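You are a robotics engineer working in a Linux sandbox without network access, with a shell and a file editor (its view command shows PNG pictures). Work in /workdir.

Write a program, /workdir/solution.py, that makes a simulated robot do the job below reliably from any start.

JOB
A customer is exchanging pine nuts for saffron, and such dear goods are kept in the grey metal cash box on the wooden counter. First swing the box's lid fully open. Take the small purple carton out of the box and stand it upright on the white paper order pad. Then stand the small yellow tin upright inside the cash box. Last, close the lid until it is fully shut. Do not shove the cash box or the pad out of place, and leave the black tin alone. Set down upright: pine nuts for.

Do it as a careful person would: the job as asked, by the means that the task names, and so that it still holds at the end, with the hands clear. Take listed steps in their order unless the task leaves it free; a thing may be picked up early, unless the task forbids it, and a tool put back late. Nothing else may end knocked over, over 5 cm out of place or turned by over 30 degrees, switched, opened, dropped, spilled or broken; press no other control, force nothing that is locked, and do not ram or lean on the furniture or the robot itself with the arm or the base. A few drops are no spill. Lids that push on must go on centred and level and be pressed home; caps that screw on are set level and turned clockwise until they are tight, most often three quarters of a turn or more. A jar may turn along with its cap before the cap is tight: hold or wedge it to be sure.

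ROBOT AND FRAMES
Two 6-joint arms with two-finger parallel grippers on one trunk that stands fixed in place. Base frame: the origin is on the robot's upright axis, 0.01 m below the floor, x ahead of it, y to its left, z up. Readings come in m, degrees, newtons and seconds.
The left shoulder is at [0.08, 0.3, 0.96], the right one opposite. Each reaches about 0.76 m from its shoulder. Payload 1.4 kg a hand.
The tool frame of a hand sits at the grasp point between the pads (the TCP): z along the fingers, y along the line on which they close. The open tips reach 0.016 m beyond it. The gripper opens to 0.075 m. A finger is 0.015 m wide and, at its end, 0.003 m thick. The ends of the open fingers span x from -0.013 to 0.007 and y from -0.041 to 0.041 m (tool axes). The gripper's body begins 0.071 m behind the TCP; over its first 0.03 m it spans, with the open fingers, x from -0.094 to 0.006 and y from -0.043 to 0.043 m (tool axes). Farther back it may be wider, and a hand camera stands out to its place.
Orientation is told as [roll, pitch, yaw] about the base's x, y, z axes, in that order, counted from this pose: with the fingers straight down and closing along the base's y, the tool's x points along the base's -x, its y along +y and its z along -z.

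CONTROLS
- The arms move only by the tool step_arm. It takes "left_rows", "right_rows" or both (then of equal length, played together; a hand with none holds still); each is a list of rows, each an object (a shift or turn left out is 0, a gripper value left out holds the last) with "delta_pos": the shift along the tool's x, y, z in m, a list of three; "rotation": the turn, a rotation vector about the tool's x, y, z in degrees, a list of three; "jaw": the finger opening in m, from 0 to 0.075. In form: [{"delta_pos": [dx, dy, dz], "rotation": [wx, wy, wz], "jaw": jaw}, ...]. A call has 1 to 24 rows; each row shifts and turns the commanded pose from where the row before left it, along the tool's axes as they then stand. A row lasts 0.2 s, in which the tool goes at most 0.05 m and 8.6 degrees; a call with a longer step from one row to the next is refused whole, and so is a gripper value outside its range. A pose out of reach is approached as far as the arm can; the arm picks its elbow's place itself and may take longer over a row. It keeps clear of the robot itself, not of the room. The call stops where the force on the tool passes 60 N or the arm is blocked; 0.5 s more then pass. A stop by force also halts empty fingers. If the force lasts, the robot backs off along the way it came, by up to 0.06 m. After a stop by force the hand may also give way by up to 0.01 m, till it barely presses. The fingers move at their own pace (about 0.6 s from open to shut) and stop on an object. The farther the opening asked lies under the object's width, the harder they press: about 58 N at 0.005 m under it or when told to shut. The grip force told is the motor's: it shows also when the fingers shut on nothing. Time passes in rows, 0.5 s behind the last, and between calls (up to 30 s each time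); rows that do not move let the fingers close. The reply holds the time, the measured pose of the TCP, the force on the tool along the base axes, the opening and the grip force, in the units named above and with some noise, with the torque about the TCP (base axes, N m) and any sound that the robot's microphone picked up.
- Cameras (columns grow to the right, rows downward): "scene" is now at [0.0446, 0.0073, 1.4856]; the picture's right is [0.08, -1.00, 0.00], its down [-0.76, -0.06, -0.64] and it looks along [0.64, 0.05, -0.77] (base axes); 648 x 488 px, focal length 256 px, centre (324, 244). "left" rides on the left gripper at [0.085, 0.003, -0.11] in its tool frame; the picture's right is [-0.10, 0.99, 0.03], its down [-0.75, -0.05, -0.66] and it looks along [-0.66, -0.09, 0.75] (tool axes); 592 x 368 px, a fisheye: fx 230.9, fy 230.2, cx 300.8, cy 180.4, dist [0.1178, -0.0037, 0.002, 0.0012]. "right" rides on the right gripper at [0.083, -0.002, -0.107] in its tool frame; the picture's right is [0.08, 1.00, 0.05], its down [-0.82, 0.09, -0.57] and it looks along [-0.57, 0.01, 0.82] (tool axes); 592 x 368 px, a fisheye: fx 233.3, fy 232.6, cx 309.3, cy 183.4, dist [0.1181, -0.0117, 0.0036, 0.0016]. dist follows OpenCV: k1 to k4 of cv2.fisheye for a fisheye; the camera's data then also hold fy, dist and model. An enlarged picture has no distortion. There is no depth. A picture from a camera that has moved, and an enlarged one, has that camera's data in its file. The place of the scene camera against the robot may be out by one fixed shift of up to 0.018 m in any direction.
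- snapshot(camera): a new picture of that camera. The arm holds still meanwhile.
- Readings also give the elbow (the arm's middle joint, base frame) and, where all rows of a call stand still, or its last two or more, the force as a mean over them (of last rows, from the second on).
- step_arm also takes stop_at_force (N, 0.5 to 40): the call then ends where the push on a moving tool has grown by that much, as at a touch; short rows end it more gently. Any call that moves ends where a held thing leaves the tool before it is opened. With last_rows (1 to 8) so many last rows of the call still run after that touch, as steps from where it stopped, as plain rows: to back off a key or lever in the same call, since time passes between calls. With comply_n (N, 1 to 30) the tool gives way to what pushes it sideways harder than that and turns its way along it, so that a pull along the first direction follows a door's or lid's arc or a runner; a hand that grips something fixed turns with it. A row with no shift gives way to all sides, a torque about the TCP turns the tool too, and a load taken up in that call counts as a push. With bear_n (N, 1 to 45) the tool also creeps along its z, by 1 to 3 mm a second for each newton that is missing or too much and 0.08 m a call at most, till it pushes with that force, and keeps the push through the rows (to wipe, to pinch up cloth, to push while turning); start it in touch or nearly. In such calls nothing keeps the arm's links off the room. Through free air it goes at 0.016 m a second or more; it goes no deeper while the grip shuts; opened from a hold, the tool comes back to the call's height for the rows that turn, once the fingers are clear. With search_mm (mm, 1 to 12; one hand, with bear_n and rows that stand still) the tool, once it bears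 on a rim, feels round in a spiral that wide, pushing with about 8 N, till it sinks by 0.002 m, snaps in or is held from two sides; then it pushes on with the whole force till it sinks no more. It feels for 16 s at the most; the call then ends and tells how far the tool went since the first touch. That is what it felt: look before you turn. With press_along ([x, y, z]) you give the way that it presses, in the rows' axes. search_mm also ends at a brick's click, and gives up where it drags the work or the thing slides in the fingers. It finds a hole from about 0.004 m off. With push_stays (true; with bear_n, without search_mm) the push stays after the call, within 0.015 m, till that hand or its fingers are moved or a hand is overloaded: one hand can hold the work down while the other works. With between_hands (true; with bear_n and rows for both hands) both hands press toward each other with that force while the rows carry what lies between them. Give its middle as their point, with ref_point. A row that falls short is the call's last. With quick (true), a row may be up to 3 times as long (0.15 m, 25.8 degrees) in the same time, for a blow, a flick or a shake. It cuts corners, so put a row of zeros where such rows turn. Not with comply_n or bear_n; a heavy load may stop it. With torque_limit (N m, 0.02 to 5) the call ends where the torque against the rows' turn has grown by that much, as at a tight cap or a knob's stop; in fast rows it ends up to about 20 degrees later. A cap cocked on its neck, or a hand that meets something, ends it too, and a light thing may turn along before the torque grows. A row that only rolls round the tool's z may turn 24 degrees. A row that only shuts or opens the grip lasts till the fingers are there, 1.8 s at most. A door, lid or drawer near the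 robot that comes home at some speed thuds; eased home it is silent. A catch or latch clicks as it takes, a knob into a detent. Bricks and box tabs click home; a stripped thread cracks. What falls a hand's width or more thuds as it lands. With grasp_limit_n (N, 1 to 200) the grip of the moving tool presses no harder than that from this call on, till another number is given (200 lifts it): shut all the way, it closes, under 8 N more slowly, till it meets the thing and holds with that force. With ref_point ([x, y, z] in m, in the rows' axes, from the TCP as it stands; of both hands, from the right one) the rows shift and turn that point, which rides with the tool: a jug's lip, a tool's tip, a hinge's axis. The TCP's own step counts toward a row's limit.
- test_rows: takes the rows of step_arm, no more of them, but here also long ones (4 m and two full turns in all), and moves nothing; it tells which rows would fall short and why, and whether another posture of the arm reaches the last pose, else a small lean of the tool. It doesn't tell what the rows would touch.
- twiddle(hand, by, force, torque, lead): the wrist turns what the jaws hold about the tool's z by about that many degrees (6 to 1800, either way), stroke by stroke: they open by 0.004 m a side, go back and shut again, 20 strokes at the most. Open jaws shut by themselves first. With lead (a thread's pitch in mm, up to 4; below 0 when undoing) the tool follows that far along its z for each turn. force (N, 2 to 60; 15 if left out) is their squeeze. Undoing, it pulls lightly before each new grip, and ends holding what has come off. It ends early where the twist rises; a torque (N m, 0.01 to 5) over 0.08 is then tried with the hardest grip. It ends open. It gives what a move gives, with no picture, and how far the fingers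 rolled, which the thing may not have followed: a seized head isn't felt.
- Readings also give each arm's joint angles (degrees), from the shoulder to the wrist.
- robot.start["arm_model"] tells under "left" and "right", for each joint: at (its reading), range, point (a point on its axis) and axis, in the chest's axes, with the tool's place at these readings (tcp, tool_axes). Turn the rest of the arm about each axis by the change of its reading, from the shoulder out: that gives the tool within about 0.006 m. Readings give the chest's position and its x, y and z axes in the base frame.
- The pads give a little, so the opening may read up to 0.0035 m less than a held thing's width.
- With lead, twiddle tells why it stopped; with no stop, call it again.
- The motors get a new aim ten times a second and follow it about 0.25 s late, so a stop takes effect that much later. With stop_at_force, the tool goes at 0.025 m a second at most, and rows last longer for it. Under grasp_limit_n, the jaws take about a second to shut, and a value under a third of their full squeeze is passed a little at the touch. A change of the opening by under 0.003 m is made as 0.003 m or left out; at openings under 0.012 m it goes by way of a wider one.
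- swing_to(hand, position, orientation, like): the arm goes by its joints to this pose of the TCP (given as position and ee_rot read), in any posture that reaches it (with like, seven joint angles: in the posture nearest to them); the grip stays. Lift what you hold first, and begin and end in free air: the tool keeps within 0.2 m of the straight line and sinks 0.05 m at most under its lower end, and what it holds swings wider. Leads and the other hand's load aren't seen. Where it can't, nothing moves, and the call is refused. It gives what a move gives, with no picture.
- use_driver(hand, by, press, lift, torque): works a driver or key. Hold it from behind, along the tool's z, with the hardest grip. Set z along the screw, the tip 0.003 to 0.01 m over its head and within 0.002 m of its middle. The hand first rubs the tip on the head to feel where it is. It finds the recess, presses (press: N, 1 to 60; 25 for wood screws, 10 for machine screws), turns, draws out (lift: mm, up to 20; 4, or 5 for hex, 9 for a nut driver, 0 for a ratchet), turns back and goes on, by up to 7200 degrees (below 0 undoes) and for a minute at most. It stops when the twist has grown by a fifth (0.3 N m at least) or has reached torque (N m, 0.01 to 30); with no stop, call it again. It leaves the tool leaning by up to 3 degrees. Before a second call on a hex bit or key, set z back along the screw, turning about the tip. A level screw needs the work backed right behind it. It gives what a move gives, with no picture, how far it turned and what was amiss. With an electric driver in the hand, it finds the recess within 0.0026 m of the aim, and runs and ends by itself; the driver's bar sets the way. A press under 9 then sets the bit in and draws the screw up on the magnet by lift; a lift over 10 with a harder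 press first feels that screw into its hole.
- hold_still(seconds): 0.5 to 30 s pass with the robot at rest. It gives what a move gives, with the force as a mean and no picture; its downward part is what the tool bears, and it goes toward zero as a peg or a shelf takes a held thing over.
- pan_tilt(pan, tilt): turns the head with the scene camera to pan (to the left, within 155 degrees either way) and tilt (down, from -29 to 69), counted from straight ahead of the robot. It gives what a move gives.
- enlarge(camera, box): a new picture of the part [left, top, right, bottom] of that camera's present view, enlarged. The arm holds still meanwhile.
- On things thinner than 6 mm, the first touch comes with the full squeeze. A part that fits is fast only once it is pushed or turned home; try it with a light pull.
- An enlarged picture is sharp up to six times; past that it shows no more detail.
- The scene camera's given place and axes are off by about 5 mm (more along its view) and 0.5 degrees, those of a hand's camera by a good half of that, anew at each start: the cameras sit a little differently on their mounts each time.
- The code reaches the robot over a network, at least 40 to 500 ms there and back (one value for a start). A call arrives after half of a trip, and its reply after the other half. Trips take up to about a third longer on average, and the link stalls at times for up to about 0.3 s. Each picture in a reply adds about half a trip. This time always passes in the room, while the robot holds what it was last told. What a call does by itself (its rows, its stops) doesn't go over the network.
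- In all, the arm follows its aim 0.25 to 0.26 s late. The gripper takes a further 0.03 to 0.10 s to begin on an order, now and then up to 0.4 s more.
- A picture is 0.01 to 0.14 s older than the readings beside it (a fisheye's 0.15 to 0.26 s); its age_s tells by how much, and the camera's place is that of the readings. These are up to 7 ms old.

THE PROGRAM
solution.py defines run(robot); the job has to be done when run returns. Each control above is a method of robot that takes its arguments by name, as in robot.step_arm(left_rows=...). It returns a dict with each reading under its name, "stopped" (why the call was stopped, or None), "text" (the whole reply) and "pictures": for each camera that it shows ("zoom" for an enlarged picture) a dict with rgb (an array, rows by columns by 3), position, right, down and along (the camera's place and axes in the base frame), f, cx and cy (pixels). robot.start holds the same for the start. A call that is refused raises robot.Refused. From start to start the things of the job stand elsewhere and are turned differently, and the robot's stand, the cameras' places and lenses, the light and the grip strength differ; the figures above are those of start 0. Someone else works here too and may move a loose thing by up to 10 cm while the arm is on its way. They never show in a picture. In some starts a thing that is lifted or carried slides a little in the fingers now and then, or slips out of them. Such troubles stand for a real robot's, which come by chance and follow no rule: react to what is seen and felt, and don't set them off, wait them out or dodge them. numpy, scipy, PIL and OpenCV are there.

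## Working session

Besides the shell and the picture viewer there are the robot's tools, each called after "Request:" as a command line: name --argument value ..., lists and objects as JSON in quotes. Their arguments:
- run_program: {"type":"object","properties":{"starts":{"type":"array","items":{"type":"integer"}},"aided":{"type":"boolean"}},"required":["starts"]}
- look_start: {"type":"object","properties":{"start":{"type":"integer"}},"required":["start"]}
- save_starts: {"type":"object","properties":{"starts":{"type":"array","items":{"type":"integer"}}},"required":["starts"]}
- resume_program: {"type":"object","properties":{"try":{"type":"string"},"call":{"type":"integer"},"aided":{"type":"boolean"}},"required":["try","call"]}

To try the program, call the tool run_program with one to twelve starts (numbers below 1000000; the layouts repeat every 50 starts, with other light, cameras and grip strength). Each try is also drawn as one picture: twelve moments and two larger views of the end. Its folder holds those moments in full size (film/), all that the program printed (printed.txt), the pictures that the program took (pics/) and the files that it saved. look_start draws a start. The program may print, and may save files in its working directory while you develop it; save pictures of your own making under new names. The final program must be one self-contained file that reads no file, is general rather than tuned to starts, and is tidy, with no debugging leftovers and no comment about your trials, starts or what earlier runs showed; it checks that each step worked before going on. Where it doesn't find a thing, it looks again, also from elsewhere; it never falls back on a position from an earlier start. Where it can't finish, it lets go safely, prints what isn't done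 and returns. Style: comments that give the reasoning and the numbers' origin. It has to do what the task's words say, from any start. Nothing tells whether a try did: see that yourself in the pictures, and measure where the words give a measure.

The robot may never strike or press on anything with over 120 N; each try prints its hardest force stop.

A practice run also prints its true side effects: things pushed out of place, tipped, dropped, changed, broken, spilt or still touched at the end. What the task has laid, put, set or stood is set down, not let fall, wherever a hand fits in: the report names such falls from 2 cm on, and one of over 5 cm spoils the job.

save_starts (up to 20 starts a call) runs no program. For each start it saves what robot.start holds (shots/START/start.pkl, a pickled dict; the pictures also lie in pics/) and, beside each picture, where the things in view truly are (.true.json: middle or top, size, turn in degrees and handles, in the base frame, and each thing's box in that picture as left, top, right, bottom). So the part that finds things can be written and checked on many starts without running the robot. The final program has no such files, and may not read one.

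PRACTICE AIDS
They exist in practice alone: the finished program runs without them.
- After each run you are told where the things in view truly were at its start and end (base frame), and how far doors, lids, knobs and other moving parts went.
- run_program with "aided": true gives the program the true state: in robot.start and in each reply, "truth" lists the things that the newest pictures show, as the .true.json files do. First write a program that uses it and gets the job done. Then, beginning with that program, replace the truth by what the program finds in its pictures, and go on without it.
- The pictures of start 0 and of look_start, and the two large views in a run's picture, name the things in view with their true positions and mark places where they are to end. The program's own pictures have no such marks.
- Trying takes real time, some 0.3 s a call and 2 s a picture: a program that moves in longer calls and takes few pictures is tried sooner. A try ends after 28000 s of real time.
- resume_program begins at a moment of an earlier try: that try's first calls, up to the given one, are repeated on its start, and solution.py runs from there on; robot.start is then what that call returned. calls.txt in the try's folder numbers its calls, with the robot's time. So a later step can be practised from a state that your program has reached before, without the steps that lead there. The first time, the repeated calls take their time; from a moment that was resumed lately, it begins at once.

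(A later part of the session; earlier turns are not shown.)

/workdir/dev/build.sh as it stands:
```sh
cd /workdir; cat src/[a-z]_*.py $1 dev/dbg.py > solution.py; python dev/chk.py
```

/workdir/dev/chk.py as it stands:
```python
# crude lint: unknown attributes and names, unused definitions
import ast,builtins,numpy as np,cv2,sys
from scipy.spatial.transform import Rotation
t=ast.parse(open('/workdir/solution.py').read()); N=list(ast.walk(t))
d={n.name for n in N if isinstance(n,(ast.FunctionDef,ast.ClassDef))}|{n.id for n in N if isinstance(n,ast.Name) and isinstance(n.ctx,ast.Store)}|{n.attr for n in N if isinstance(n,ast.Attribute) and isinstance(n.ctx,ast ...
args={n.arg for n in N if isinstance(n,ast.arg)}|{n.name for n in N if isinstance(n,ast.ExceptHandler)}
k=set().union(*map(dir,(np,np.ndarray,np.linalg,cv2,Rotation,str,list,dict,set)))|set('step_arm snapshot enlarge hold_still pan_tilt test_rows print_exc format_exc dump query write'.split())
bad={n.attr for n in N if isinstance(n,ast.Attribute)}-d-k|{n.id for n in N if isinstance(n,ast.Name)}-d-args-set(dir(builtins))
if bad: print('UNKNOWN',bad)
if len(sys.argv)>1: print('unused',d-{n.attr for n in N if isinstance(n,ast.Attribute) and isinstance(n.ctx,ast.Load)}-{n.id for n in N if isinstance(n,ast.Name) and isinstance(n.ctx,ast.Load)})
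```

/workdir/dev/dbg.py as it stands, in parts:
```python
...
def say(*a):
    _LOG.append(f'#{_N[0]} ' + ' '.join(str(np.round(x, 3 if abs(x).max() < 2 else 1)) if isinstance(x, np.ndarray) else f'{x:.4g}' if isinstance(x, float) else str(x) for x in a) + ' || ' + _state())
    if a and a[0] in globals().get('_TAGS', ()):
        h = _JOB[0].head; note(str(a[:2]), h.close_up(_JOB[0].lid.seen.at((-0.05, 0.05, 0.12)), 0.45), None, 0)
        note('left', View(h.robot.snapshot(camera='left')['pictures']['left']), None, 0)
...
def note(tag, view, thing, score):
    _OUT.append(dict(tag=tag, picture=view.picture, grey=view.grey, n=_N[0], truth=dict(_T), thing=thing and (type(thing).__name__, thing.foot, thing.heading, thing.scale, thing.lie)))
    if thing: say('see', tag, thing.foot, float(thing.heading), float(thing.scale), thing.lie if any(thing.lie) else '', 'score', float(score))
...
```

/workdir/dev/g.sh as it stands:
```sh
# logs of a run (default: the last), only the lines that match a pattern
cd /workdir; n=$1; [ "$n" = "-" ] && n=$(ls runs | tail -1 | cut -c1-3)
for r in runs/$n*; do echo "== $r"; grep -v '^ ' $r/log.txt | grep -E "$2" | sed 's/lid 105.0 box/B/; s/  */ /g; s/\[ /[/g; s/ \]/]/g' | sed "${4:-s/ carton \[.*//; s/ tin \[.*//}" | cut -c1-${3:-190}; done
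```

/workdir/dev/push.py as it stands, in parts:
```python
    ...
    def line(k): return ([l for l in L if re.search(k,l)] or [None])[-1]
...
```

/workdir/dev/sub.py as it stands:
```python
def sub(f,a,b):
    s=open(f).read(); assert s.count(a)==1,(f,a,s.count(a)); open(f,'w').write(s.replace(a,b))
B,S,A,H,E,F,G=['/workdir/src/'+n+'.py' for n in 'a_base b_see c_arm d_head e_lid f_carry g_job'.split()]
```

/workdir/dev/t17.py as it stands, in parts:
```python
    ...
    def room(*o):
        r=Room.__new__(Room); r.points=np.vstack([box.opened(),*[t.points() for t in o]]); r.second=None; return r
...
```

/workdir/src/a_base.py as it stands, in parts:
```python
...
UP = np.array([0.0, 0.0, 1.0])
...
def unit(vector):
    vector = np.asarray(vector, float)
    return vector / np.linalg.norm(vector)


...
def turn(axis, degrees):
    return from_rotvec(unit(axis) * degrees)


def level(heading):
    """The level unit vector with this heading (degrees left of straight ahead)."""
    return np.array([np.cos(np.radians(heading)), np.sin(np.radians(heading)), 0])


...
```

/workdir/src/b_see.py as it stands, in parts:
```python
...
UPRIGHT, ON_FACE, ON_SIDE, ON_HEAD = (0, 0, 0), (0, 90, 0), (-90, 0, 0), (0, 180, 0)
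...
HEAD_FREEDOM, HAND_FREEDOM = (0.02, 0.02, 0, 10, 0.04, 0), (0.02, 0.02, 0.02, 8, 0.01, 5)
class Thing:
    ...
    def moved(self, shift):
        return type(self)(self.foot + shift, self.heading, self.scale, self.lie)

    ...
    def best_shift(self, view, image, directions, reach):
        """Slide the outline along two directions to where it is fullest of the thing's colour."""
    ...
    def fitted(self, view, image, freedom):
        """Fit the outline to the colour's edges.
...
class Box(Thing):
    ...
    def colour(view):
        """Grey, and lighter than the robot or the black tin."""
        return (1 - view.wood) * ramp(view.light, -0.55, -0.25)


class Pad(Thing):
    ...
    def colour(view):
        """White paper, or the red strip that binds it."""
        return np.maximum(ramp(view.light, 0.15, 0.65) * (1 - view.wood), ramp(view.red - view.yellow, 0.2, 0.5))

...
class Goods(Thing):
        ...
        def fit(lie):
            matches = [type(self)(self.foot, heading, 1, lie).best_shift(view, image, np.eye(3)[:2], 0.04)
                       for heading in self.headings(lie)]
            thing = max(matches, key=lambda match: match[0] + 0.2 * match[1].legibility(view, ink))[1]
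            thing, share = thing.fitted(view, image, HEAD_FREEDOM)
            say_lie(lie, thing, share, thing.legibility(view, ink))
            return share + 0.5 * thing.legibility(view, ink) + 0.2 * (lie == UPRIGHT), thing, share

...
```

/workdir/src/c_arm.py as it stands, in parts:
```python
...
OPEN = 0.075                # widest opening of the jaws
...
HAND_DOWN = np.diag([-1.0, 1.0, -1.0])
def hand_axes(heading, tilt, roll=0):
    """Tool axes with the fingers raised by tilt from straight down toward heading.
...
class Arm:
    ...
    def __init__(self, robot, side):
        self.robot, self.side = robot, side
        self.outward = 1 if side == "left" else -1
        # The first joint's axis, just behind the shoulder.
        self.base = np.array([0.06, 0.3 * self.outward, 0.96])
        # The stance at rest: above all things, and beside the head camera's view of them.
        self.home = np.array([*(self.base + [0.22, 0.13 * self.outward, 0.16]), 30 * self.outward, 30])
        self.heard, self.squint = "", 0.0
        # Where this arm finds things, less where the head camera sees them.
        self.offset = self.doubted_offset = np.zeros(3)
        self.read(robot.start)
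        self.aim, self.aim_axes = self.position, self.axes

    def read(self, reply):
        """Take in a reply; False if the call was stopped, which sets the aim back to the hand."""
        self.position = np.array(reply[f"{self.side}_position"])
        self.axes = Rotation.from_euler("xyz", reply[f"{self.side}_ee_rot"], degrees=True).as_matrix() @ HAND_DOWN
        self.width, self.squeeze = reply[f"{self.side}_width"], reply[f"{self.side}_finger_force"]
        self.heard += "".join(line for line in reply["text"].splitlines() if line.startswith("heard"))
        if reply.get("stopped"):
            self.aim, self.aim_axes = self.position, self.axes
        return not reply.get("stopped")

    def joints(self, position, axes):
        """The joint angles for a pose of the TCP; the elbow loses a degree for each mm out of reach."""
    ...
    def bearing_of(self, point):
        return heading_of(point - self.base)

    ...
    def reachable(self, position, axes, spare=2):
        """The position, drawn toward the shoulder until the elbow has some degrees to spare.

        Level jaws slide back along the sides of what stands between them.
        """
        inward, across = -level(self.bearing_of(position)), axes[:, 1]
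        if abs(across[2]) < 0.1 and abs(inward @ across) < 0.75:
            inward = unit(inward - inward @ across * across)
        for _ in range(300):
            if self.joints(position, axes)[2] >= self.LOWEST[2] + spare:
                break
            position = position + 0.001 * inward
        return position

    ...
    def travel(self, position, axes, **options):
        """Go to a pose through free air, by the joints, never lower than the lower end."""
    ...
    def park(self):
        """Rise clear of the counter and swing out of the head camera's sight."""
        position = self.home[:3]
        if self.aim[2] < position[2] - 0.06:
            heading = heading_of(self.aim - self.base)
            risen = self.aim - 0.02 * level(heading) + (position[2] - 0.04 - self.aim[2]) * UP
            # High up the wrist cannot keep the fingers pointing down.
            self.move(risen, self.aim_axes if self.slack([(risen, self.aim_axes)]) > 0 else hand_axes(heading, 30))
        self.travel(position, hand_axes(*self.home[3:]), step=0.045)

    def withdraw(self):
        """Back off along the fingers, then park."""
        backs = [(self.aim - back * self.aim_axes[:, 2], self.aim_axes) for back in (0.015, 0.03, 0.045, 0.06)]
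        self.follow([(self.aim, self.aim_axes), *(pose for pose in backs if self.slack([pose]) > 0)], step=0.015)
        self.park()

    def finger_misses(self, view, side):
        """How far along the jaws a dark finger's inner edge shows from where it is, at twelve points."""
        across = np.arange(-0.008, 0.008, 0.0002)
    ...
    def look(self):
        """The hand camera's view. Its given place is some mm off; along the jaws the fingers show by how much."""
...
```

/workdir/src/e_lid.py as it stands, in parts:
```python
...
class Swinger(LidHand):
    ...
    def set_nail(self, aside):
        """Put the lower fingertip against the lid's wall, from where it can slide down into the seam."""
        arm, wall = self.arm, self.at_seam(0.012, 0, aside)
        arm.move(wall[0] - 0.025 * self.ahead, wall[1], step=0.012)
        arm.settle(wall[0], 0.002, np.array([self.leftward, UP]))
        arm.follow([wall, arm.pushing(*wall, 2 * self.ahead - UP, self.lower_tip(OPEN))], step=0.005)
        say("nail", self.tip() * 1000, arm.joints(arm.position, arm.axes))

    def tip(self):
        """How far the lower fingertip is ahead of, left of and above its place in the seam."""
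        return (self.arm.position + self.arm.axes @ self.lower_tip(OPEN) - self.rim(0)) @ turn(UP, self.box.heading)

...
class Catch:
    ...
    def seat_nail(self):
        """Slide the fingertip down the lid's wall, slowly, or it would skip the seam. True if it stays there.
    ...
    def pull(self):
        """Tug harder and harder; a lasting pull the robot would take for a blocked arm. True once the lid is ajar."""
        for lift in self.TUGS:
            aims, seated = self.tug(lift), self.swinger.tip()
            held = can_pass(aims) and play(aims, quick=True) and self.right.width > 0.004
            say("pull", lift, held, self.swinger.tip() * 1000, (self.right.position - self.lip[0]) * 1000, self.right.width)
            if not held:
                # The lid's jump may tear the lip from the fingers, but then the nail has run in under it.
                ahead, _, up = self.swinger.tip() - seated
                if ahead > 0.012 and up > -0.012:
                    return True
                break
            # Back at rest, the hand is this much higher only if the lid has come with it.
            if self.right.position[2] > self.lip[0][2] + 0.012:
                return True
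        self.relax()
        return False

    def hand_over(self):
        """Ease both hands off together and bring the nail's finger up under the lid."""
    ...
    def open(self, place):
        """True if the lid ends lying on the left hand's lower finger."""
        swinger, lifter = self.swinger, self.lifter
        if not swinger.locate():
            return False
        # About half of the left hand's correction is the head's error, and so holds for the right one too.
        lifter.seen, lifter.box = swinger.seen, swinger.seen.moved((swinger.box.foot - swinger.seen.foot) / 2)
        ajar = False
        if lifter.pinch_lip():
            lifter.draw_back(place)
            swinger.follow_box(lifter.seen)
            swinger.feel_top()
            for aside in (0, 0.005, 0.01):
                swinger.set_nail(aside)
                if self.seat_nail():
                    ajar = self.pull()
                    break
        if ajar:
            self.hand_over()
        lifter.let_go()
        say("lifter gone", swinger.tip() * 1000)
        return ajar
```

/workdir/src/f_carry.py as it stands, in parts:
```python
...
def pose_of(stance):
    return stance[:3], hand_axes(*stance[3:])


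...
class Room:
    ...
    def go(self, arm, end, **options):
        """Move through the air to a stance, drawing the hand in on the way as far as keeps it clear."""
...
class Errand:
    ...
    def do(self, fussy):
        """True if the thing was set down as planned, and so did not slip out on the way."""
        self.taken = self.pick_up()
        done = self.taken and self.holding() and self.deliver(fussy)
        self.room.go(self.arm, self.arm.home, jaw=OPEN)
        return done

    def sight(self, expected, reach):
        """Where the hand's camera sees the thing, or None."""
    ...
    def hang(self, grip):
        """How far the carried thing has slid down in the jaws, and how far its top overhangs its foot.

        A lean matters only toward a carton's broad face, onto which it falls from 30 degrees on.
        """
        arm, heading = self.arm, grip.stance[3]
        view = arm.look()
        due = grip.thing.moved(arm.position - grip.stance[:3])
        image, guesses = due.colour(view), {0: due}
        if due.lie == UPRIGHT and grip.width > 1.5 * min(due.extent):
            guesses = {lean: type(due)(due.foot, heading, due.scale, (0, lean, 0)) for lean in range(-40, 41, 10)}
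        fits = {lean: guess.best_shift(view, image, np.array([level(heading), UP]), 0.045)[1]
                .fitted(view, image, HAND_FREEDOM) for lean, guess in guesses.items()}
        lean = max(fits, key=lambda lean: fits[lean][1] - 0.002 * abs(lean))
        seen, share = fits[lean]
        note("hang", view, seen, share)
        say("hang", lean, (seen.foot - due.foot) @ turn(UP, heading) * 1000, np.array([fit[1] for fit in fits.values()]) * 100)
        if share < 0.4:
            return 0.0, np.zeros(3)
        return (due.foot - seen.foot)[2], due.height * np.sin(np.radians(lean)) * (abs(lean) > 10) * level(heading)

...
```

View /workdir/pics/m.png

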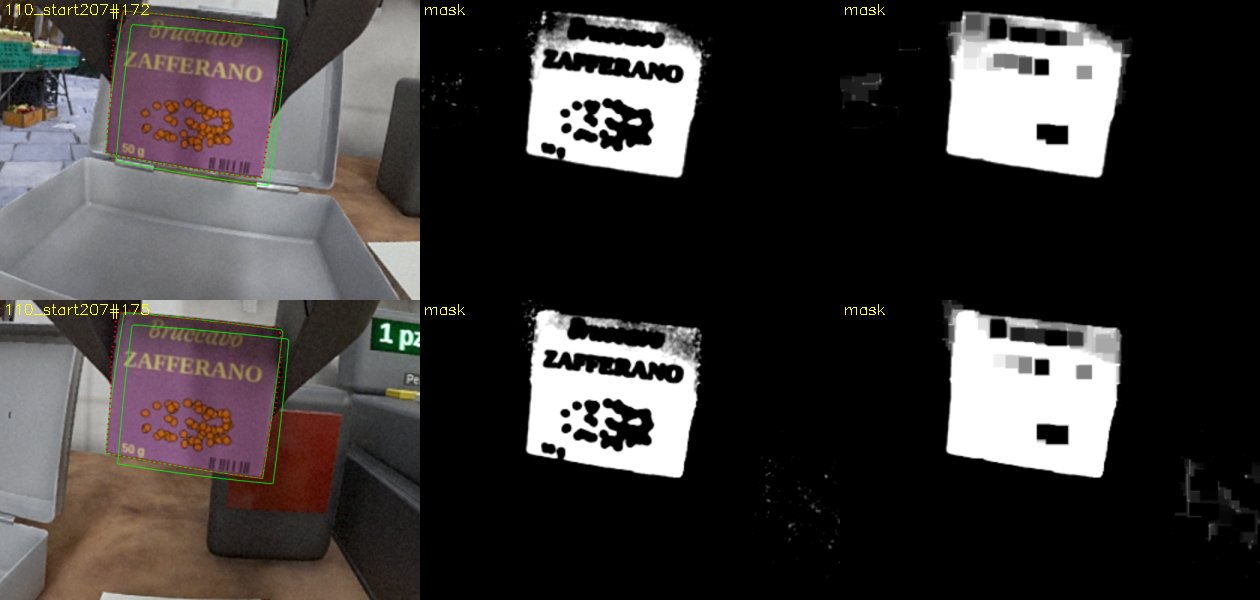

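```bash
cd /workdir && cp -r src old/src_110 && python - <<'EOF'
exec(open('dev/sub.py').read())
sub(F, '''        view = arm.look()
        due = grip.thing.moved(arm.position - grip.stance[:3])
        image, guesses = due.colour(view), {0: due}
        if due.lie == UPRIGHT and grip.width > 1.5 * min(due.extent):
            guesses = {lean: type(due)(due.foot, heading, due.scale, (0, lean, 0)) for lean in range(-40, 41, 10)}
        fits = {lean: guess.best_shift(view, image, np.array([level(heading), UP]), 0.045)[1]
                .fitted(view, image, HAND_FREEDOM) for lean, guess in guesses.items()}
        lean = max(fits, key=lambda lean: fits[lean][1] - 0.002 * abs(lean))
        seen, share = fits[lean]
        note("hang", view, seen, share)
        say("hang", lean, (seen.foot - due.foot) @ turn(UP, heading) * 1000, np.array([fit[1] for fit in fits.values()]) * 100)
        if share < 0.4:
''', '''        view, due = arm.look(), grip.thing
        # Picture and thing ride with the hand, so take it as if the hand were in the grip's stance.
        back = pose_of(grip.stance)[1] @ arm.axes.T
        view.eye, view.axes = grip.stance[:3] + back @ (view.eye - arm.position), back @ view.axes
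        image, guesses = due.colour(view), [(0, due)]
        if due.lie == UPRIGHT and grip.width > 1.5 * min(due.extent):
            guesses = [(lean, type(due)(due.foot, heading, due.scale, (0, lean, 0))) for lean in range(-40, 41, 10)]
        guesses = [(lean, guess.best_shift(view, image, np.array([level(heading), UP]), 0.045)[1])
                   for lean, guess in guesses]
        fits = [(lean, *guess.fitted(view, image, HAND_FREEDOM)) for lean, guess in [(0, due), *guesses]]
        lean, seen, share = max(fits, key=lambda fit: fit[2] - 0.002 * abs(fit[0]))
        say("hang", lean, (seen.foot - due.foot) @ turn(UP, heading) * 1000, np.array([fit[2] for fit in fits]) * 100)
        # Some three quarters of the outline fit at any lean.
        if share < (0.8 if abs(lean) > 10 else 0.4):
''')
sub(F, '''        self.room.go(self.arm, self.arm.home, jaw=OPEN)
        return done
''', '''        self.room.go(self.arm, self.arm.home, jaw=OPEN)
        self.arm.renew_aim()
        return done
''')
sub(A, '''        self.travel(position, hand_axes(*self.home[3:]), step=0.045)
''', '''        self.travel(position, hand_axes(*self.home[3:]), step=0.045)
        self.renew_aim()

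    def renew_aim(self):
        """Tell the aim outright, in free air. Rows only shift it, and a stop under load leaves it up to 2 cm off."""
        angles = Rotation.from_matrix(self.aim_axes @ HAND_DOWN).as_euler("xyz", degrees=True)
        with suppress(self.robot.Refused):
            self.was_stopped = not self.read(self.robot.swing_to(
                hand=self.side, position=self.aim.tolist(), orientation=angles.tolist(), like=self.posture))
''')
sub(A, '''        self.heard, self.squint = "", 0.0
''', '''        self.heard, self.squint, self.was_stopped = "", 0.0, False
''')
sub(A, '''        self.heard += "".join(line for line in reply["text"].splitlines() if line.startswith("heard"))
        if reply.get("stopped"):
            self.aim, self.aim_axes = self.position, self.axes
''', '''        self.posture = list(reply[f"{self.side}_joint angles"])
        self.heard += "".join(line for line in reply["text"].splitlines() if line.startswith("heard"))
        if reply.get("stopped"):
            self.aim, self.aim_axes, self.was_stopped = self.position, self.axes, True
''')
sub(A, '''        Level jaws slide back along the sides of what stands between them.
        """
        inward, across = -level(self.bearing_of(position)), axes[:, 1]
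        if abs(across[2]) < 0.1 and abs(inward @ across) < 0.75:
            inward = unit(inward - inward @ across * across)
        for _ in range(300):
            if self.joints(position, axes)[2] >= self.LOWEST[2] + spare:
                break
            position = position + 0.001 * inward
''', '''        Level jaws first slide back by 5 cm, along the sides of what stands between them.
        """
        inward, across = -level(self.bearing_of(position)), axes[:, 1]
        slides = abs(across[2]) < 0.1 and abs(inward @ across) < 0.75
        for way in [unit(inward - slides * (inward @ across) * across)] * 50 + [inward] * 250:
            if self.joints(position, axes)[2] >= self.LOWEST[2] + spare:
                break
            position = position + 0.001 * way
''')
sub(E, '''            if not held:
                # The lid's jump may tear the lip from the fingers, but then the nail has run in under it.
                ahead, _, up = self.swinger.tip() - seated
                if ahead > 0.012 and up > -0.012:
                    return True
                break
            # Back at rest, the hand is this much higher only if the lid has come with it.
            if self.right.position[2] > self.lip[0][2] + 0.012:
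                return True
''', '''            ahead, _, up = self.swinger.tip() - seated
            # Back at rest, the hand is this much higher only if the lid has come with it.
            if held and self.right.position[2] > self.lip[0][2] + 0.012:
                return True
            # The lid's jump may tear the lip from the fingers, but then the nail has run in under it.
            if not held and ahead > 0.012 and up > -0.012:
                return True
            # It may also throw the nail out of the seam.
            if not held or up < -0.008:
                break
''')
sub(E, '''            for aside in (0, 0.005, 0.01):
                swinger.set_nail(aside)
                if self.seat_nail():
                    ajar = self.pull()
                    break
''', '''            for aside in (0, 0.005, 0.01):
                swinger.set_nail(aside)
                ajar = self.seat_nail() and self.pull()
                if ajar or self.right.was_stopped or self.right.width < 0.004:
                    break
''')
EOF
sh dev/build.sh
```

```text
UNKNOWN {'swing_to', '_JOB'}
```

Request:
run_program --starts '[206,207,210,256,306,221]' --aided true

```text
start 206: the program ran to its end; ended at 573 s after 399 calls; force stops 0; side effects: none; picture: runs/112_start206/film.png
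truly, at the start (base frame, m): cash box lid middle [0.505, 0.047, 0.983], turned to -0.0 degrees (shut 0.0, open 105.0); saffron carton middle [0.489, 0.04, 0.942], turned 111.0 degrees; order pad middle [0.561, -0.221, 0.912], turned 72.0 degrees; pine nut tin middle [0.398, -0.216, 0.937], turned 122.0 degrees; pepper tin middle [0.39, -0.327, 0.937], turned 130.0 degrees; cash box middle [0.507, 0.047, 0.934], turned -69.0 degrees; cash register drawer release key middle [0.611, -0.417, 1.077], slid to -0.0 (shut 0.0, open 0.004); cash register void key middle [0.608, -0.365, 1.077], slid to -0.0 (shut 0.0, open 0.004); cash register total key middle [0.617, -0.521, 1.077], slid to -0.0 (shut 0.0, open 0.004); cash register drawer middle [0.625, -0.515, 0.943], slid to 0.0 (shut 0.0, open 0.24); cash register juice key middle [0.661, -0.414, 1.077], slid to -0.0 (shut 0.0, open 0.004); cash register chestnuts key middle [0.664, -0.466, 1.077], slid to -0.0 (shut 0.0, open 0.004); cash register bag key middle [0.658, -0.362, 1.077], slid to -0.0 (shut 0.0, open 0.004); cash register parsley key middle [0.667, -0.518, 1.077], slid to -0.0 (shut 0.0, open 0.004)
truly, at the end (base frame, m): cash box lid middle [0.51, 0.042, 0.983], turned to -0.0 degrees (shut 0.0, open 105.0); saffron carton middle [0.566, -0.224, 0.946], turned 56.0 degrees; order pad middle [0.562, -0.222, 0.912], turned 72.0 degrees; pepper tin middle [0.39, -0.327, 0.937], turned 130.0 degrees; cash register drawer release key middle [0.611, -0.417, 1.077], slid to -0.0 (shut 0.0, open 0.004); cash register void key middle [0.608, -0.365, 1.077], slid to -0.0 (shut 0.0, open 0.004); cash register total key middle [0.617, -0.521, 1.077], slid to -0.0 (shut 0.0, open 0.004); cash register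 juice key middle [0.661, -0.414, 1.077], slid to -0.0 (shut 0.0, open 0.004); cash register bag key middle [0.658, -0.362, 1.077], slid to -0.0 (shut 0.0, open 0.004); cash register chestnuts key middle [0.664, -0.466, 1.077], slid to -0.0 (shut 0.0, open 0.004); cash register drawer middle [0.625, -0.515, 0.943], slid to 0.0 (shut 0.0, open 0.24); cash register parsley key middle [0.667, -0.518, 1.077], slid to -0.0 (shut 0.0, open 0.004); cash register wine key middle [0.711, -0.412, 1.077], slid to -0.0 (shut 0.0, open 0.004); cash register granita key middle [0.708, -0.36, 1.077], slid to -0.0 (shut 0.0, open 0.004); cash register oil key middle [0.714, -0.463, 1.077], slid to -0.0 (shut 0.0, open 0.004); cash register delivery key middle [0.717, -0.515, 1.077], slid to -0.0 (shut 0.0, open 0.004)
truly, parts that move: cash box lid turns from 0 (shut) to 105 (open) degrees: -0 at the start, -0 to 105 on the way, -0 at the end; cash register drawer release key slides from 0 (shut) to 4 (open) mm: -0 at the start, -0 to -0 on the way, -0 at the end; cash register void key slides from 0 (shut) to 4 (open) mm: -0 at the start, -0 to -0 on the way, -0 at the end; cash register total key slides from 0 (shut) to 4 (open) mm: -0 at the start, -0 to -0 on the way, -0 at the end; cash register drawer slides from 0 (shut) to 240 (open) mm: 0 at the start, 0 to 0 on the way, 0 at the end; cash register juice key slides from 0 (shut) to 4 (open) mm: -0 at the start, -0 to -0 on the way, -0 at the end; cash register chestnuts key slides from 0 (shut) to 4 (open) mm: -0 at the start, -0 to -0 on the way, -0 at the end; cash register bag key slides from 0 (shut) to 4 (open) mm: -0 at the start, -0 to -0 on the way, -0 at the end
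Done.

start 207: the program ran to its end; ended at 493 s after 348 calls; force stops 0; side effects: none; picture: runs/112_start207/film.png
truly, at the start (base frame, m): cash box lid middle [0.581, 0.03, 0.965], turned to -0.0 degrees (shut 0.0, open 105.0); saffron carton middle [0.565, 0.028, 0.926], turned 95.0 degrees; order pad middle [0.631, -0.208, 0.896], turned 97.0 degrees; pine nut tin middle [0.529, -0.283, 0.921], turned -80.0 degrees; pepper tin middle [0.439, -0.346, 0.921], turned 68.0 degrees; cash box middle [0.584, 0.03, 0.917], turned -85.0 degrees; cash register void key middle [0.671, -0.401, 1.061], slid to -0.0 (shut 0.0, open 0.004); cash register drawer release key middle [0.672, -0.453, 1.061], slid to -0.0 (shut 0.0, open 0.004)
truly, at the end (base frame, m): cash box lid middle [0.58, 0.027, 0.965], turned to -0.0 degrees (shut 0.0, open 105.0); saffron carton middle [0.631, -0.213, 0.93], turned -3.0 degrees; order pad middle [0.631, -0.208, 0.896], turned 97.0 degrees; pine nut tin middle [0.585, 0.022, 0.925], turned -21.0 degrees; pepper tin middle [0.439, -0.346, 0.921], turned 68.0 degrees; cash register void key middle [0.671, -0.401, 1.061], slid to -0.0 (shut 0.0, open 0.004); cash register drawer release key middle [0.672, -0.453, 1.061], slid to -0.0 (shut 0.0, open 0.004); cash register total key middle [0.674, -0.557, 1.061], slid to -0.0 (shut 0.0, open 0.004); cash register bag key middle [0.721, -0.4, 1.061], slid to -0.0 (shut 0.0, open 0.004); cash register juice key middle [0.722, -0.452, 1.061], slid to -0.0 (shut 0.0, open 0.004)
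truly, parts that move: cash box lid turns from 0 (shut) to 105 (open) degrees: -0 at the start, -0 to 105 on the way, -0 at the end; cash register void key slides from 0 (shut) to 4 (open) mm: -0 at the start, -0 to -0 on the way, -0 at the end; cash register drawer release key slides from 0 (shut) to 4 (open) mm: -0 at the start, -0 to -0 on the way, -0 at the end; cash register bag key slides from 0 (shut) to 4 (open) mm: -0 at the start, -0 to -0 on the way, -0 at the end; cash register total key slides from 0 (shut) to 4 (open) mm: -0 at the start, -0 to -0 on the way, -0 at the end; cash register juice key slides from 0 (shut) to 4 (open) mm: -0 at the start, -0 to -0 on the way, -0 at the end; cash register granita key slides from 0 (shut) to 4 (open) mm: -0 at the start, -0 to -0 on the way, -0 at the end; cash register wine key slides from 0 (shut) to 4 (open) mm: -0 at the start, -0 to -0 on the way, -0 at the end
Done.

start 210: the program ran to its end; ended at 623 s after 395 calls; force stops 0; side effects: none; picture: runs/112_start210/film.png
truly, at the start (base frame, m): cash box lid middle [0.551, 0.044, 0.977], turned to -0.0 degrees (shut 0.0, open 105.0); saffron carton middle [0.533, 0.047, 0.931], turned 80.0 degrees; order pad middle [0.553, -0.229, 0.9], turned 89.0 degrees; pine nut tin middle [0.4, -0.175, 0.925], turned 51.0 degrees; pepper tin middle [0.39, -0.324, 0.925], turned 107.0 degrees; cash register drawer release key middle [0.61, -0.446, 1.065], slid to -0.0 (shut 0.0, open 0.004); cash box middle [0.553, 0.043, 0.924], turned -100.0 degrees; cash register void key middle [0.612, -0.394, 1.065], slid to -0.0 (shut 0.0, open 0.004); cash register total key middle [0.606, -0.55, 1.065], slid to -0.0 (shut 0.0, open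 0.004); cash register drawer middle [0.615, -0.544, 0.93], slid to 0.0 (shut 0.0, open 0.24); cash register juice key middle [0.66, -0.448, 1.065], slid to -0.0 (shut 0.0, open 0.004); cash register chestnuts key middle [0.658, -0.5, 1.065], slid to -0.0 (shut 0.0, open 0.004); cash register bag key middle [0.662, -0.396, 1.065], slid to -0.0 (shut 0.0, open 0.004); cash register parsley key middle [0.656, -0.552, 1.065], slid to -0.0 (shut 0.0, open 0.004)
truly, at the end (base frame, m): cash box lid middle [0.559, 0.036, 0.977], turned to -0.0 degrees (shut 0.0, open 105.0); saffron carton middle [0.55, -0.21, 0.935], turned 9.0 degrees; order pad middle [0.555, -0.23, 0.9], turned 89.0 degrees; pine nut tin middle [0.562, 0.038, 0.929], turned 103.0 degrees; pepper tin middle [0.39, -0.324, 0.925], turned 107.0 degrees; cash register drawer release key middle [0.61, -0.446, 1.065], slid to -0.0 (shut 0.0, open 0.004); cash register void key middle [0.612, -0.394, 1.065], slid to -0.0 (shut 0.0, open 0.004); cash register total key middle [0.606, -0.55, 1.065], slid to -0.0 (shut 0.0, open 0.004); cash register juice key middle [0.66, -0.448, 1.065], slid to -0.0 (shut 0.0, open 0.004); cash register bag key middle [0.662, -0.396, 1.065], slid to -0.0 (shut 0.0, open 0.004); cash register chestnuts key middle [0.658, -0.5, 1.065], slid to -0.0 (shut 0.0, open 0.004); cash register parsley key middle [0.656, -0.552, 1.065], slid to -0.0 (shut 0.0, open 0.004); cash register drawer middle [0.615, -0.544, 0.93], slid to 0.0 (shut 0.0, open 0.24); cash register wine key middle [0.71, -0.45, 1.065], slid to -0.0 (shut 0.0, open 0.004); cash register granita key middle [0.712, -0.398, 1.065], slid to -0.0 (shut 0.0, open 0.004); cash register oil key middle [0.708, -0.502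, 1.065], slid to -0.0 (shut 0.0, open 0.004)
truly, parts that move: cash box lid turns from 0 (shut) to 105 (open) degrees: -0 at the start, -0 to 105 on the way, -0 at the end; cash register drawer release key slides from 0 (shut) to 4 (open) mm: -0 at the start, -0 to -0 on the way, -0 at the end; cash register void key slides from 0 (shut) to 4 (open) mm: -0 at the start, -0 to -0 on the way, -0 at the end; cash register total key slides from 0 (shut) to 4 (open) mm: -0 at the start, -0 to -0 on the way, -0 at the end; cash register drawer slides from 0 (shut) to 240 (open) mm: 0 at the start, 0 to 0 on the way, 0 at the end; cash register juice key slides from 0 (shut) to 4 (open) mm: -0 at the start, -0 to -0 on the way, -0 at the end; cash register chestnuts key slides from 0 (shut) to 4 (open) mm: -0 at the start, -0 to -0 on the way, -0 at the end; cash register bag key slides from 0 (shut) to 4 (open) mm: -0 at the start, -0 to -0 on the way, -0 at the end
Done.

start 256: the program ran to its end; ended at 646 s after 498 calls; force stops 3, the hardest at 64 N; side effects: none; picture: runs/112_start256/film.png
truly, at the start (base frame, m): cash box lid middle [0.505, 0.047, 0.983], turned to -0.0 degrees (shut 0.0, open 105.0); saffron carton middle [0.489, 0.04, 0.942], turned 111.0 degrees; order pad middle [0.561, -0.221, 0.912], turned 72.0 degrees; pine nut tin middle [0.398, -0.216, 0.937], turned 122.0 degrees; pepper tin middle [0.39, -0.327, 0.937], turned 130.0 degrees; cash box middle [0.507, 0.047, 0.934], turned -69.0 degrees; cash register drawer release key middle [0.611, -0.417, 1.077], slid to -0.0 (shut 0.0, open 0.004); cash register total key middle [0.617, -0.521, 1.077], slid to -0.0 (shut 0.0, open 0.004); cash register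 void key middle [0.608, -0.365, 1.077], slid to -0.0 (shut 0.0, open 0.004); cash register drawer middle [0.625, -0.515, 0.943], slid to 0.0 (shut 0.0, open 0.24); cash register chestnuts key middle [0.664, -0.466, 1.077], slid to -0.0 (shut 0.0, open 0.004); cash register juice key middle [0.661, -0.414, 1.077], slid to -0.0 (shut 0.0, open 0.004); cash register parsley key middle [0.667, -0.518, 1.077], slid to -0.0 (shut 0.0, open 0.004); cash register bag key middle [0.658, -0.362, 1.077], slid to -0.0 (shut 0.0, open 0.004)
truly, at the end (base frame, m): cash box lid middle [0.507, 0.045, 0.983], turned to -0.0 degrees (shut 0.0, open 105.0); saffron carton middle [0.486, 0.037, 0.942], turned 115.0 degrees; order pad middle [0.561, -0.221, 0.912], turned 72.0 degrees; pine nut tin middle [0.398, -0.216, 0.937], turned 122.0 degrees; pepper tin middle [0.39, -0.327, 0.937], turned 130.0 degrees; cash register drawer release key middle [0.611, -0.417, 1.077], slid to -0.0 (shut 0.0, open 0.004); cash register void key middle [0.608, -0.365, 1.077], slid to -0.0 (shut 0.0, open 0.004); cash register total key middle [0.617, -0.521, 1.077], slid to -0.0 (shut 0.0, open 0.004); cash register juice key middle [0.661, -0.414, 1.077], slid to -0.0 (shut 0.0, open 0.004); cash register bag key middle [0.658, -0.362, 1.077], slid to -0.0 (shut 0.0, open 0.004); cash register chestnuts key middle [0.664, -0.466, 1.077], slid to -0.0 (shut 0.0, open 0.004); cash register drawer middle [0.625, -0.515, 0.943], slid to 0.0 (shut 0.0, open 0.24); cash register parsley key middle [0.667, -0.518, 1.077], slid to -0.0 (shut 0.0, open 0.004); cash register wine key middle [0.711, -0.412, 1.077], slid to -0.0 (shut 0.0, open 0.004); cash register granita key middle [0.708, -0.36,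 1.077], slid to -0.0 (shut 0.0, open 0.004); cash register oil key middle [0.714, -0.463, 1.077], slid to -0.0 (shut 0.0, open 0.004)
truly, parts that move: cash box lid turns from 0 (shut) to 105 (open) degrees: -0 at the start, -0 to 0.1 on the way, -0 at the end; cash register drawer release key slides from 0 (shut) to 4 (open) mm: -0 at the start, -0 to -0 on the way, -0 at the end; cash register total key slides from 0 (shut) to 4 (open) mm: -0 at the start, -0 to -0 on the way, -0 at the end; cash register void key slides from 0 (shut) to 4 (open) mm: -0 at the start, -0 to -0 on the way, -0 at the end; cash register drawer slides from 0 (shut) to 240 (open) mm: 0 at the start, 0 to 0 on the way, 0 at the end; cash register chestnuts key slides from 0 (shut) to 4 (open) mm: -0 at the start, -0 to -0 on the way, -0 at the end; cash register juice key slides from 0 (shut) to 4 (open) mm: -0 at the start, -0 to -0 on the way, -0 at the end; cash register parsley key slides from 0 (shut) to 4 (open) mm: -0 at the start, -0 to -0 on the way, -0 at the end
Not done: open the lid, stand the carton on the pad, stand the tin in the box, shut the lid (the lid does not come up).

start 306: the program ran to its end; ended at 406 s after 323 calls; force stops 0; side effects: none; picture: runs/112_start306/film.png
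truly, at the start (base frame, m): cash box lid middle [0.505, 0.047, 0.983], turned to -0.0 degrees (shut 0.0, open 105.0); saffron carton middle [0.489, 0.04, 0.942], turned 111.0 degrees; order pad middle [0.561, -0.221, 0.912], turned 72.0 degrees; pine nut tin middle [0.398, -0.216, 0.937], turned 122.0 degrees; pepper tin middle [0.39, -0.327, 0.937], turned 130.0 degrees; cash box middle [0.507, 0.047, 0.934], turned -69.0 degrees; cash register drawer release key middle [0.611, -0.417, 1.077], slid to -0.0 (shut 0.0, open 0.004); cash register void key middle [0.608, -0.365, 1.077], slid to -0.0 (shut 0.0, open 0.004); cash register total key middle [0.617, -0.521, 1.077], slid to -0.0 (shut 0.0, open 0.004); cash register drawer middle [0.625, -0.515, 0.943], slid to 0.0 (shut 0.0, open 0.24); cash register juice key middle [0.661, -0.414, 1.077], slid to -0.0 (shut 0.0, open 0.004); cash register chestnuts key middle [0.664, -0.466, 1.077], slid to -0.0 (shut 0.0, open 0.004); cash register bag key middle [0.658, -0.362, 1.077], slid to -0.0 (shut 0.0, open 0.004); cash register parsley key middle [0.667, -0.518, 1.077], slid to -0.0 (shut 0.0, open 0.004)
truly, at the end (base frame, m): cash box lid middle [0.503, 0.035, 0.983], turned to -0.0 degrees (shut 0.0, open 105.0); saffron carton middle [0.57, -0.231, 0.946], turned 56.0 degrees; order pad middle [0.567, -0.222, 0.912], turned 73.0 degrees; pepper tin middle [0.39, -0.327, 0.937], turned 130.0 degrees; cash register drawer release key middle [0.611, -0.417, 1.077], slid to -0.0 (shut 0.0, open 0.004); cash register void key middle [0.608, -0.365, 1.077], slid to -0.0 (shut 0.0, open 0.004); cash register total key middle [0.617, -0.521, 1.077], slid to -0.0 (shut 0.0, open 0.004); cash register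 juice key middle [0.661, -0.414, 1.077], slid to -0.0 (shut 0.0, open 0.004); cash register bag key middle [0.658, -0.362, 1.077], slid to -0.0 (shut 0.0, open 0.004); cash register chestnuts key middle [0.664, -0.466, 1.077], slid to -0.0 (shut 0.0, open 0.004); cash register drawer middle [0.625, -0.515, 0.943], slid to 0.0 (shut 0.0, open 0.24); cash register parsley key middle [0.667, -0.518, 1.077], slid to -0.0 (shut 0.0, open 0.004); cash register wine key middle [0.711, -0.412, 1.077], slid to -0.0 (shut 0.0, open 0.004); cash register granita key middle [0.708, -0.36, 1.077], slid to -0.0 (shut 0.0, open 0.004); cash register oil key middle [0.714, -0.463, 1.077], slid to -0.0 (shut 0.0, open 0.004); cash register delivery key middle [0.717, -0.515, 1.077], slid to -0.0 (shut 0.0, open 0.004)
truly, parts that move: cash box lid turns from 0 (shut) to 105 (open) degrees: -0 at the start, -0 to 105 on the way, -0 at the end; cash register drawer release key slides from 0 (shut) to 4 (open) mm: -0 at the start, -0 to -0 on the way, -0 at the end; cash register void key slides from 0 (shut) to 4 (open) mm: -0 at the start, -0 to -0 on the way, -0 at the end; cash register total key slides from 0 (shut) to 4 (open) mm: -0 at the start, -0 to -0 on the way, -0 at the end; cash register drawer slides from 0 (shut) to 240 (open) mm: 0 at the start, 0 to 0 on the way, 0 at the end; cash register juice key slides from 0 (shut) to 4 (open) mm: -0 at the start, -0 to -0 on the way, -0 at the end; cash register chestnuts key slides from 0 (shut) to 4 (open) mm: -0 at the start, -0 to -0 on the way, -0 at the end; cash register bag key slides from 0 (shut) to 4 (open) mm: -0 at the start, -0 to -0 on the way, -0 at the end
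Done.

start 221: the program ran to its end; ended at 546 s after 370 calls; force stops 0; side effects: none; picture: runs/112_start221/film.png
truly, at the start (base frame, m): cash box lid middle [0.597, 0.096, 0.967], turned to -0.0 degrees (shut 0.0, open 105.0); saffron carton middle [0.579, 0.096, 0.926], turned 91.0 degrees; order pad middle [0.656, -0.136, 0.896], turned -22.0 degrees; pine nut tin middle [0.464, 0.016, 0.921], turned 107.0 degrees; pepper tin middle [0.467, -0.293, 0.921], turned 41.0 degrees; cash box middle [0.599, 0.096, 0.918], turned -89.0 degrees; cash register void key middle [0.697, -0.336, 1.06], slid to -0.0 (shut 0.0, open 0.004); cash register drawer release key middle [0.698, -0.388, 1.06], slid to -0.0 (shut 0.0, open 0.004); cash register drawer middle [0.709, -0.486, 0.926], slid to 0.0 (shut 0.0, open 0.24)
truly, at the end (base frame, m): cash box lid middle [0.596, 0.094, 0.967], turned to -0.0 degrees (shut 0.0, open 105.0); saffron carton middle [0.659, -0.136, 0.93], turned 91.0 degrees; order pad middle [0.656, -0.136, 0.896], turned -22.0 degrees; pine nut tin middle [0.596, 0.058, 0.925], turned 120.0 degrees; cash box top [0.598, 0.094, 0.896], turned -88.0 degrees; pepper tin middle [0.467, -0.293, 0.921], turned 41.0 degrees; cash register drawer release key middle [0.698, -0.388, 1.06], slid to -0.0 (shut 0.0, open 0.004); cash register total key middle [0.7, -0.492, 1.06], slid to -0.0 (shut 0.0, open 0.004); cash register void key middle [0.697, -0.336, 1.06], slid to -0.0 (shut 0.0, open 0.004)
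truly, parts that move: cash box lid turns from 0 (shut) to 105 (open) degrees: -0 at the start, -0 to 105 on the way, -0 at the end; cash register void key slides from 0 (shut) to 4 (open) mm: -0 at the start, -0 to -0 on the way, -0 at the end; cash register drawer release key slides from 0 (shut) to 4 (open) mm: -0 at the start, -0 to -0 on the way, -0 at the end; cash register drawer slides from 0 (shut) to 240 (open) mm: 0 at the start, 0 to 0 on the way, 0 at the end; cash register total key slides from 0 (shut) to 4 (open) mm: -0 at the start, -0 to -0 on the way, -0 at the end; cash register bag key slides from 0 (shut) to 4 (open) mm: -0 at the start, -0 to -0 on the way, -0 at the end; cash register juice key slides from 0 (shut) to 4 (open) mm: -0 at the start, -0 to -0 on the way, -0 at the end; cash register granita key slides from 0 (shut) to 4 (open) mm: -0 at the start, -0 to -0 on the way, -0 at the end
Done.
```

```bash
cd /workdir && sh dev/g.sh 112_start256 'nail|seat 12|spread|pull|!!' 200; sh dev/g.sh 112_start206 'nail|seat 12|spread|pull [0-9]+ [TF]|!!|plan' 170;  sh dev/g.sh 112_start210 'plan|hang|standing|righted|released|!!' 200 's/xxx//'
```

```text
== runs/112_start256
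#17 spread 6 -25 || lid -0.0 box 0,0 y0 t0
#119 nail [4.5 3.8 11.7] [-35.9 -1.5 111.3 31.5 22.3 -114.6] || lid -0.0 box -3,-1 y1 t0
#135 seat 12 [1.7 11.8 -6.9] || lid 0.0 box -3,-1 y1 t0
#137 pull 12 True [1.8 12.2 -7.1] [0.9 -1.3 2.1] 0.0073 || lid 0.1 box -3,-1 y1 t0
#139 pull 16 True [1.8 12.1 -7.] [0.4 -0.3 2.1] 0.0073 || lid 0.1 box -3,-1 y1 t0
#141 pull 20 True [1.7 12.1 -7.] [1.1 -1.6 2.7] 0.0073 || lid 0.1 box -3,-1 y1 t0
#143 pull 24 True [1.9 12.3 -7.2] [1.3 -0.9 1.7] 0.0073 || lid 0.1 box -3,-1 y1 t0
#145 !! stopped in row 4 (left hand): the force on the tool passed its limit at 61 N (the readings are from after the stop); the commanded pose is now the measured one [] || lid 0.0 box -2,-2 y1 t0
#145 pull 28 False [-0.3 20.6 -23.1] [0.8 -3.1 1.3] 0.0077 || lid 0.0 box -2,-2 y1 t0
#168 spread 6 -25 || lid -0.0 box -2,-1 y1 t0
#266 nail [5. 5.3 10.] [-36.4 -0.6 110.5 32.6 23.6 -116.] || lid -0.0 box -2,1 y1 t0
#282 seat 12 [4.2 10.7 -6.8] || lid 0.0 box -1,0 y1 t0
#284 pull 12 True [4.2 11. -7.1] [0.5 0. 2.2] 0.0073 || lid 0.1 box -1,0 y1 t0
#286 pull 16 True [4.1 11.2 -7.] [1.6 -1.7 2.5] 0.0073 || lid 0.1 box -1,0 y1 t0
#288 pull 20 True [4.4 11.2 -7.1] [0.6 -0.7 2.4] 0.0073 || lid 0.1 box -1,0 y1 t0
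#290 pull 24 True [4.5 11.3 -7.2] [0.4 -0.3 2.2] 0.0073 || lid 0.1 box -1,0 y1 t0
#292 pull 28 True [6.1 24.6 -24.6] [1.5 -2.3 2.3] 0.0073 || lid 0.0 box 0,0 y1 t0
#297 nail [4.2 5.2 9.] [-35.9 -1.3 111.2 32.9 23. -115.5] || lid 0.0 box 0,0 y1 t0
#313 seat 12 [4.9 10.3 -6.9] || lid 0.0 box 0,-1 y1 t0
#315 pull 12 True [4.9 10.7 -7.1] [0.5 -1.1 2.3] 0.0077 || lid 0.1 box 0,-1 y1 t0
#317 pull 16 True [4.8 10.7 -7.1] [-0.3 -0.1 2.5] 0.0077 || lid 0.1 box 0,-1 y1 t0
#319 pull 20 True [4.8 10.8 -7.2] [0.5 -1.2 2.6] 0.0077 || lid 0.1 box 0,-1 y1 t0
#321 pull 24 True [5.1 10.8 -7.3] [-0.9 0.3 2.2] 0.0077 || lid 0.1 box 0,-1 y1 t0
#323 !! stopped in row 5 (left hand): the force on the tool passed its limit at 60 N (the readings are from after the stop); the commanded pose is now the measured one [] || lid 0.0 box 2,-1 y1 t0
#323 pull 28 False [2.8 17.3 -20.5] [0.3 -2.3 1.5] 0.0073 || lid 0.0 box 2,-1 y1 t0
#346 spread 6 -25 || lid -0.0 box 2,-1 y1 t0
#444 nail [4.2 6. 8.5] [-36.9 -0.4 110.5 32.7 24.1 -116.7] || lid -0.0 box 0,-1 y2 t0
#460 seat 12 [4.2 10.6 -7.1] || lid 0.0 box 0,-1 y2 t0
#462 pull 12 True [4.3 11.1 -7.3] [1.9 -1.2 2.2] 0.0073 || lid 0.1 box 0,-1 y2 t0
#464 pull 16 True [4.3 10.9 -7.] [0.7 -0.2 2.5] 0.0073 || lid 0.1 box 0,-1 y2 t0
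#466 pull 20 True [4.5 10.7 -7.4] [1.6 -1.1 2.7] 0.0073 || lid 0.1 box 0,-1 y2 t0
#468 pull 24 True [4.5 11. -7.3] [2.3 -1.7 2.5] 0.0073 || lid 0.1 box 0,-1 y2 t0
#470 !! stopped in row 5 (left hand): the force on the tool passed its limit at 64 N (the readings are from after the stop); the commanded pose is now the measured one [] || lid 0.0 box 2,-2 y2 t0
#470 pull 28 False [4.3 19.1 -19.9] [2.8 -2.1 1.5] 0.0077 || lid 0.0 box 2,-2 y2 t0
== runs/112_start206
#17 spread 6 -25 || lid -0.0 box 0,0 y0 t0
#114 nail [4.6 5.1 9.8] [-36.1 -0.7 110.9 31.6 22.6 -114.7] || lid -0.0 box -3,-2 y0 t0
#130 seat 12 [2.8 10.7 -6.8] || lid 0.0 box -3,-2 y0 t0
#132 pull 12 True [2.7 10.9 -6.9] [1.7 -1.2 2.] 0.0075 || lid 0.1 box -3,-2 y0 t0
#134 pull 16 True [2.9 11.2 -7.] [1.2 -0.7 2.1] 0.0075 || lid 0.1 box -3,-2 y0 t0
#136 pull 20 True [3.4 11.2 -7.1] [0.7 0.4 2.2] 0.0075 || lid 0.1 box -2,-2 y0 t0
#138 pull 24 True [3.7 11.2 -7.1] [1.5 -0.4 2.5] 0.0075 || lid 0.1 box -2,-2 y0 t0
#140 pull 28 True [8.1 19.6 -20.9] [3.1 0.3 9.9] 0.0075 || lid 2.4 box 1,-2 y-1 t0
#142 !! None ['heard: click'] || lid -0.0 box -1,-4 y-1 t0
#148 nail [5.7 5.7 9.1] [-35.4 -1.5 111.7 31.6 22.2 -114.3] || lid -0.0 box -1,-4 y-1 t0
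#164 seat 12 [5.1 12.4 -6.5] || lid 0.0 box -1,-4 y-1 t0
#166 pull 12 True [5.1 12.8 -6.8] [-0.6 0.6 2.5] 0.0077 || lid 0.1 box -1,-4 y-1 t0
#168 pull 16 True [5.1 12.7 -6.9] [0.8 -0.9 2.3] 0.0077 || lid 0.1 box -1,-4 y-1 t0
#170 pull 20 True [4.6 12.6 -6.7] [-1. -1.6 2.8] 0.0077 || lid 0.1 box -2,-6 y-1 t0
#172 pull 24 True [5.5 12.8 -6.7] [0.1 -1.4 2.4] 0.0075 || lid 0.0 box -1,-6 y-2 t0
#174 pull 28 True [8.6 13.3 -6.5] [1.7 2.2 22.8] 0.0075 || lid 7.4 box 1,-5 y-2 t0
#207 plan 21.57 ('right', 0.0651) [49.8 3.2 93.7 18.2 40.] [56.5 -22.8 94.5 -30. 40.] || B 2,-6 y-3 t0
#255 plan 21.69 ('right', 0.0651) [50.3 3.3 93.7 15.1 40.] [56.5 -22.8 94.5 -30. 40.] || B 2,-6 y-3 t0
#314 plan 17.34 ('right', 0.0459) [40.1 -22. 93.7 15. 40.] [50.8 4.2 94.1 30. 40.] || B 2,-6 y-3 t0
#391 !! None ['heard: click'] || lid -0.0 box 5,-5 y-3 t0
== runs/112_start210
#153 plan 38.77 ('right', 0.0351) [55.3 2.3 94.6 76.2 55.] [55.1 -22.6 95.4 -45. 55.] || B 11,-8 y-3 t0
#174 !! stopped in row 16 (right hand): the held thing left the tool; the commanded pose is now the measured one [] || B 11,-8 y-3 t0 carton [0.537, 0.002, 0.931] t0 y72
#180 plan 25.33 ('right', 0.0351) [55.1 0. 93.8 71.6 55.] [56.4 -23.3 94.6 15. 55.] || B 11,-8 y-3 t0
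#203 !! stopped in row 10 (right hand): the held thing left the tool; the commanded pose is now the measured one [] || B 11,-8 y-3 t0 carton [0.535, 0.032, 0.931] t0 y75
#209 plan 26.25 ('right', 0.0351) [54.8 3.1 93.8 74.3 55.] [56.4 -23.3 94.6 15. 55.] || B 11,-8 y-3 t0
#233 hang 0 [-6. 1.1 -2.9] [96.7 97.5] || B 11,-8 y-3 t0 carton [0.544, -0.211, 1.058] t6 y10
#256 standing [5.4 1.2 -6.4] || B 11,-8 y-3 t0
#258 released || B 11,-8 y-3 t0 carton [0.55, -0.21, 0.935] t0 y9
#268 plan 22.97 ('left', 0.0461) [40.8 -18.2 93.8 -60. 45.] [57.1 3.4 94.2 -15. 45.] || B 11,-8 y-3 t0
#276 !! range left -4.005 [-52.6 57.8 15. 62.7 -7.6 7.7] || B 11,-8 y-3 t0
#277 !! range left -3.087 [-51.9 57.3 15.9 62.4 -8.1 8.2] || B 11,-8 y-3 t0
#309 plan 18.95 ('right', 0.0461) [46.4 -25.2 93.8 -30. 55.] [57.1 3.6 94.2 15. 55.] || B 11,-8 y-3 t0
#338 hang 0 [8.8 -1.4 1.] [80. 80.] || B 11,-8 y-3 t0 tin [0.559, 0.03, 1.053] t2 y102
#357 standing [4.8 4.1 2.5] || B 11,-8 y-3 t0
#359 released || B 11,-8 y-3 t0 tin [0.563, 0.038, 0.929] t0 y102
#388 !! None ['heard: click'] || lid -0.0 box 9,-7 y-3 t0 tin [0.562, 0.038, 0.929] t0 y103
```

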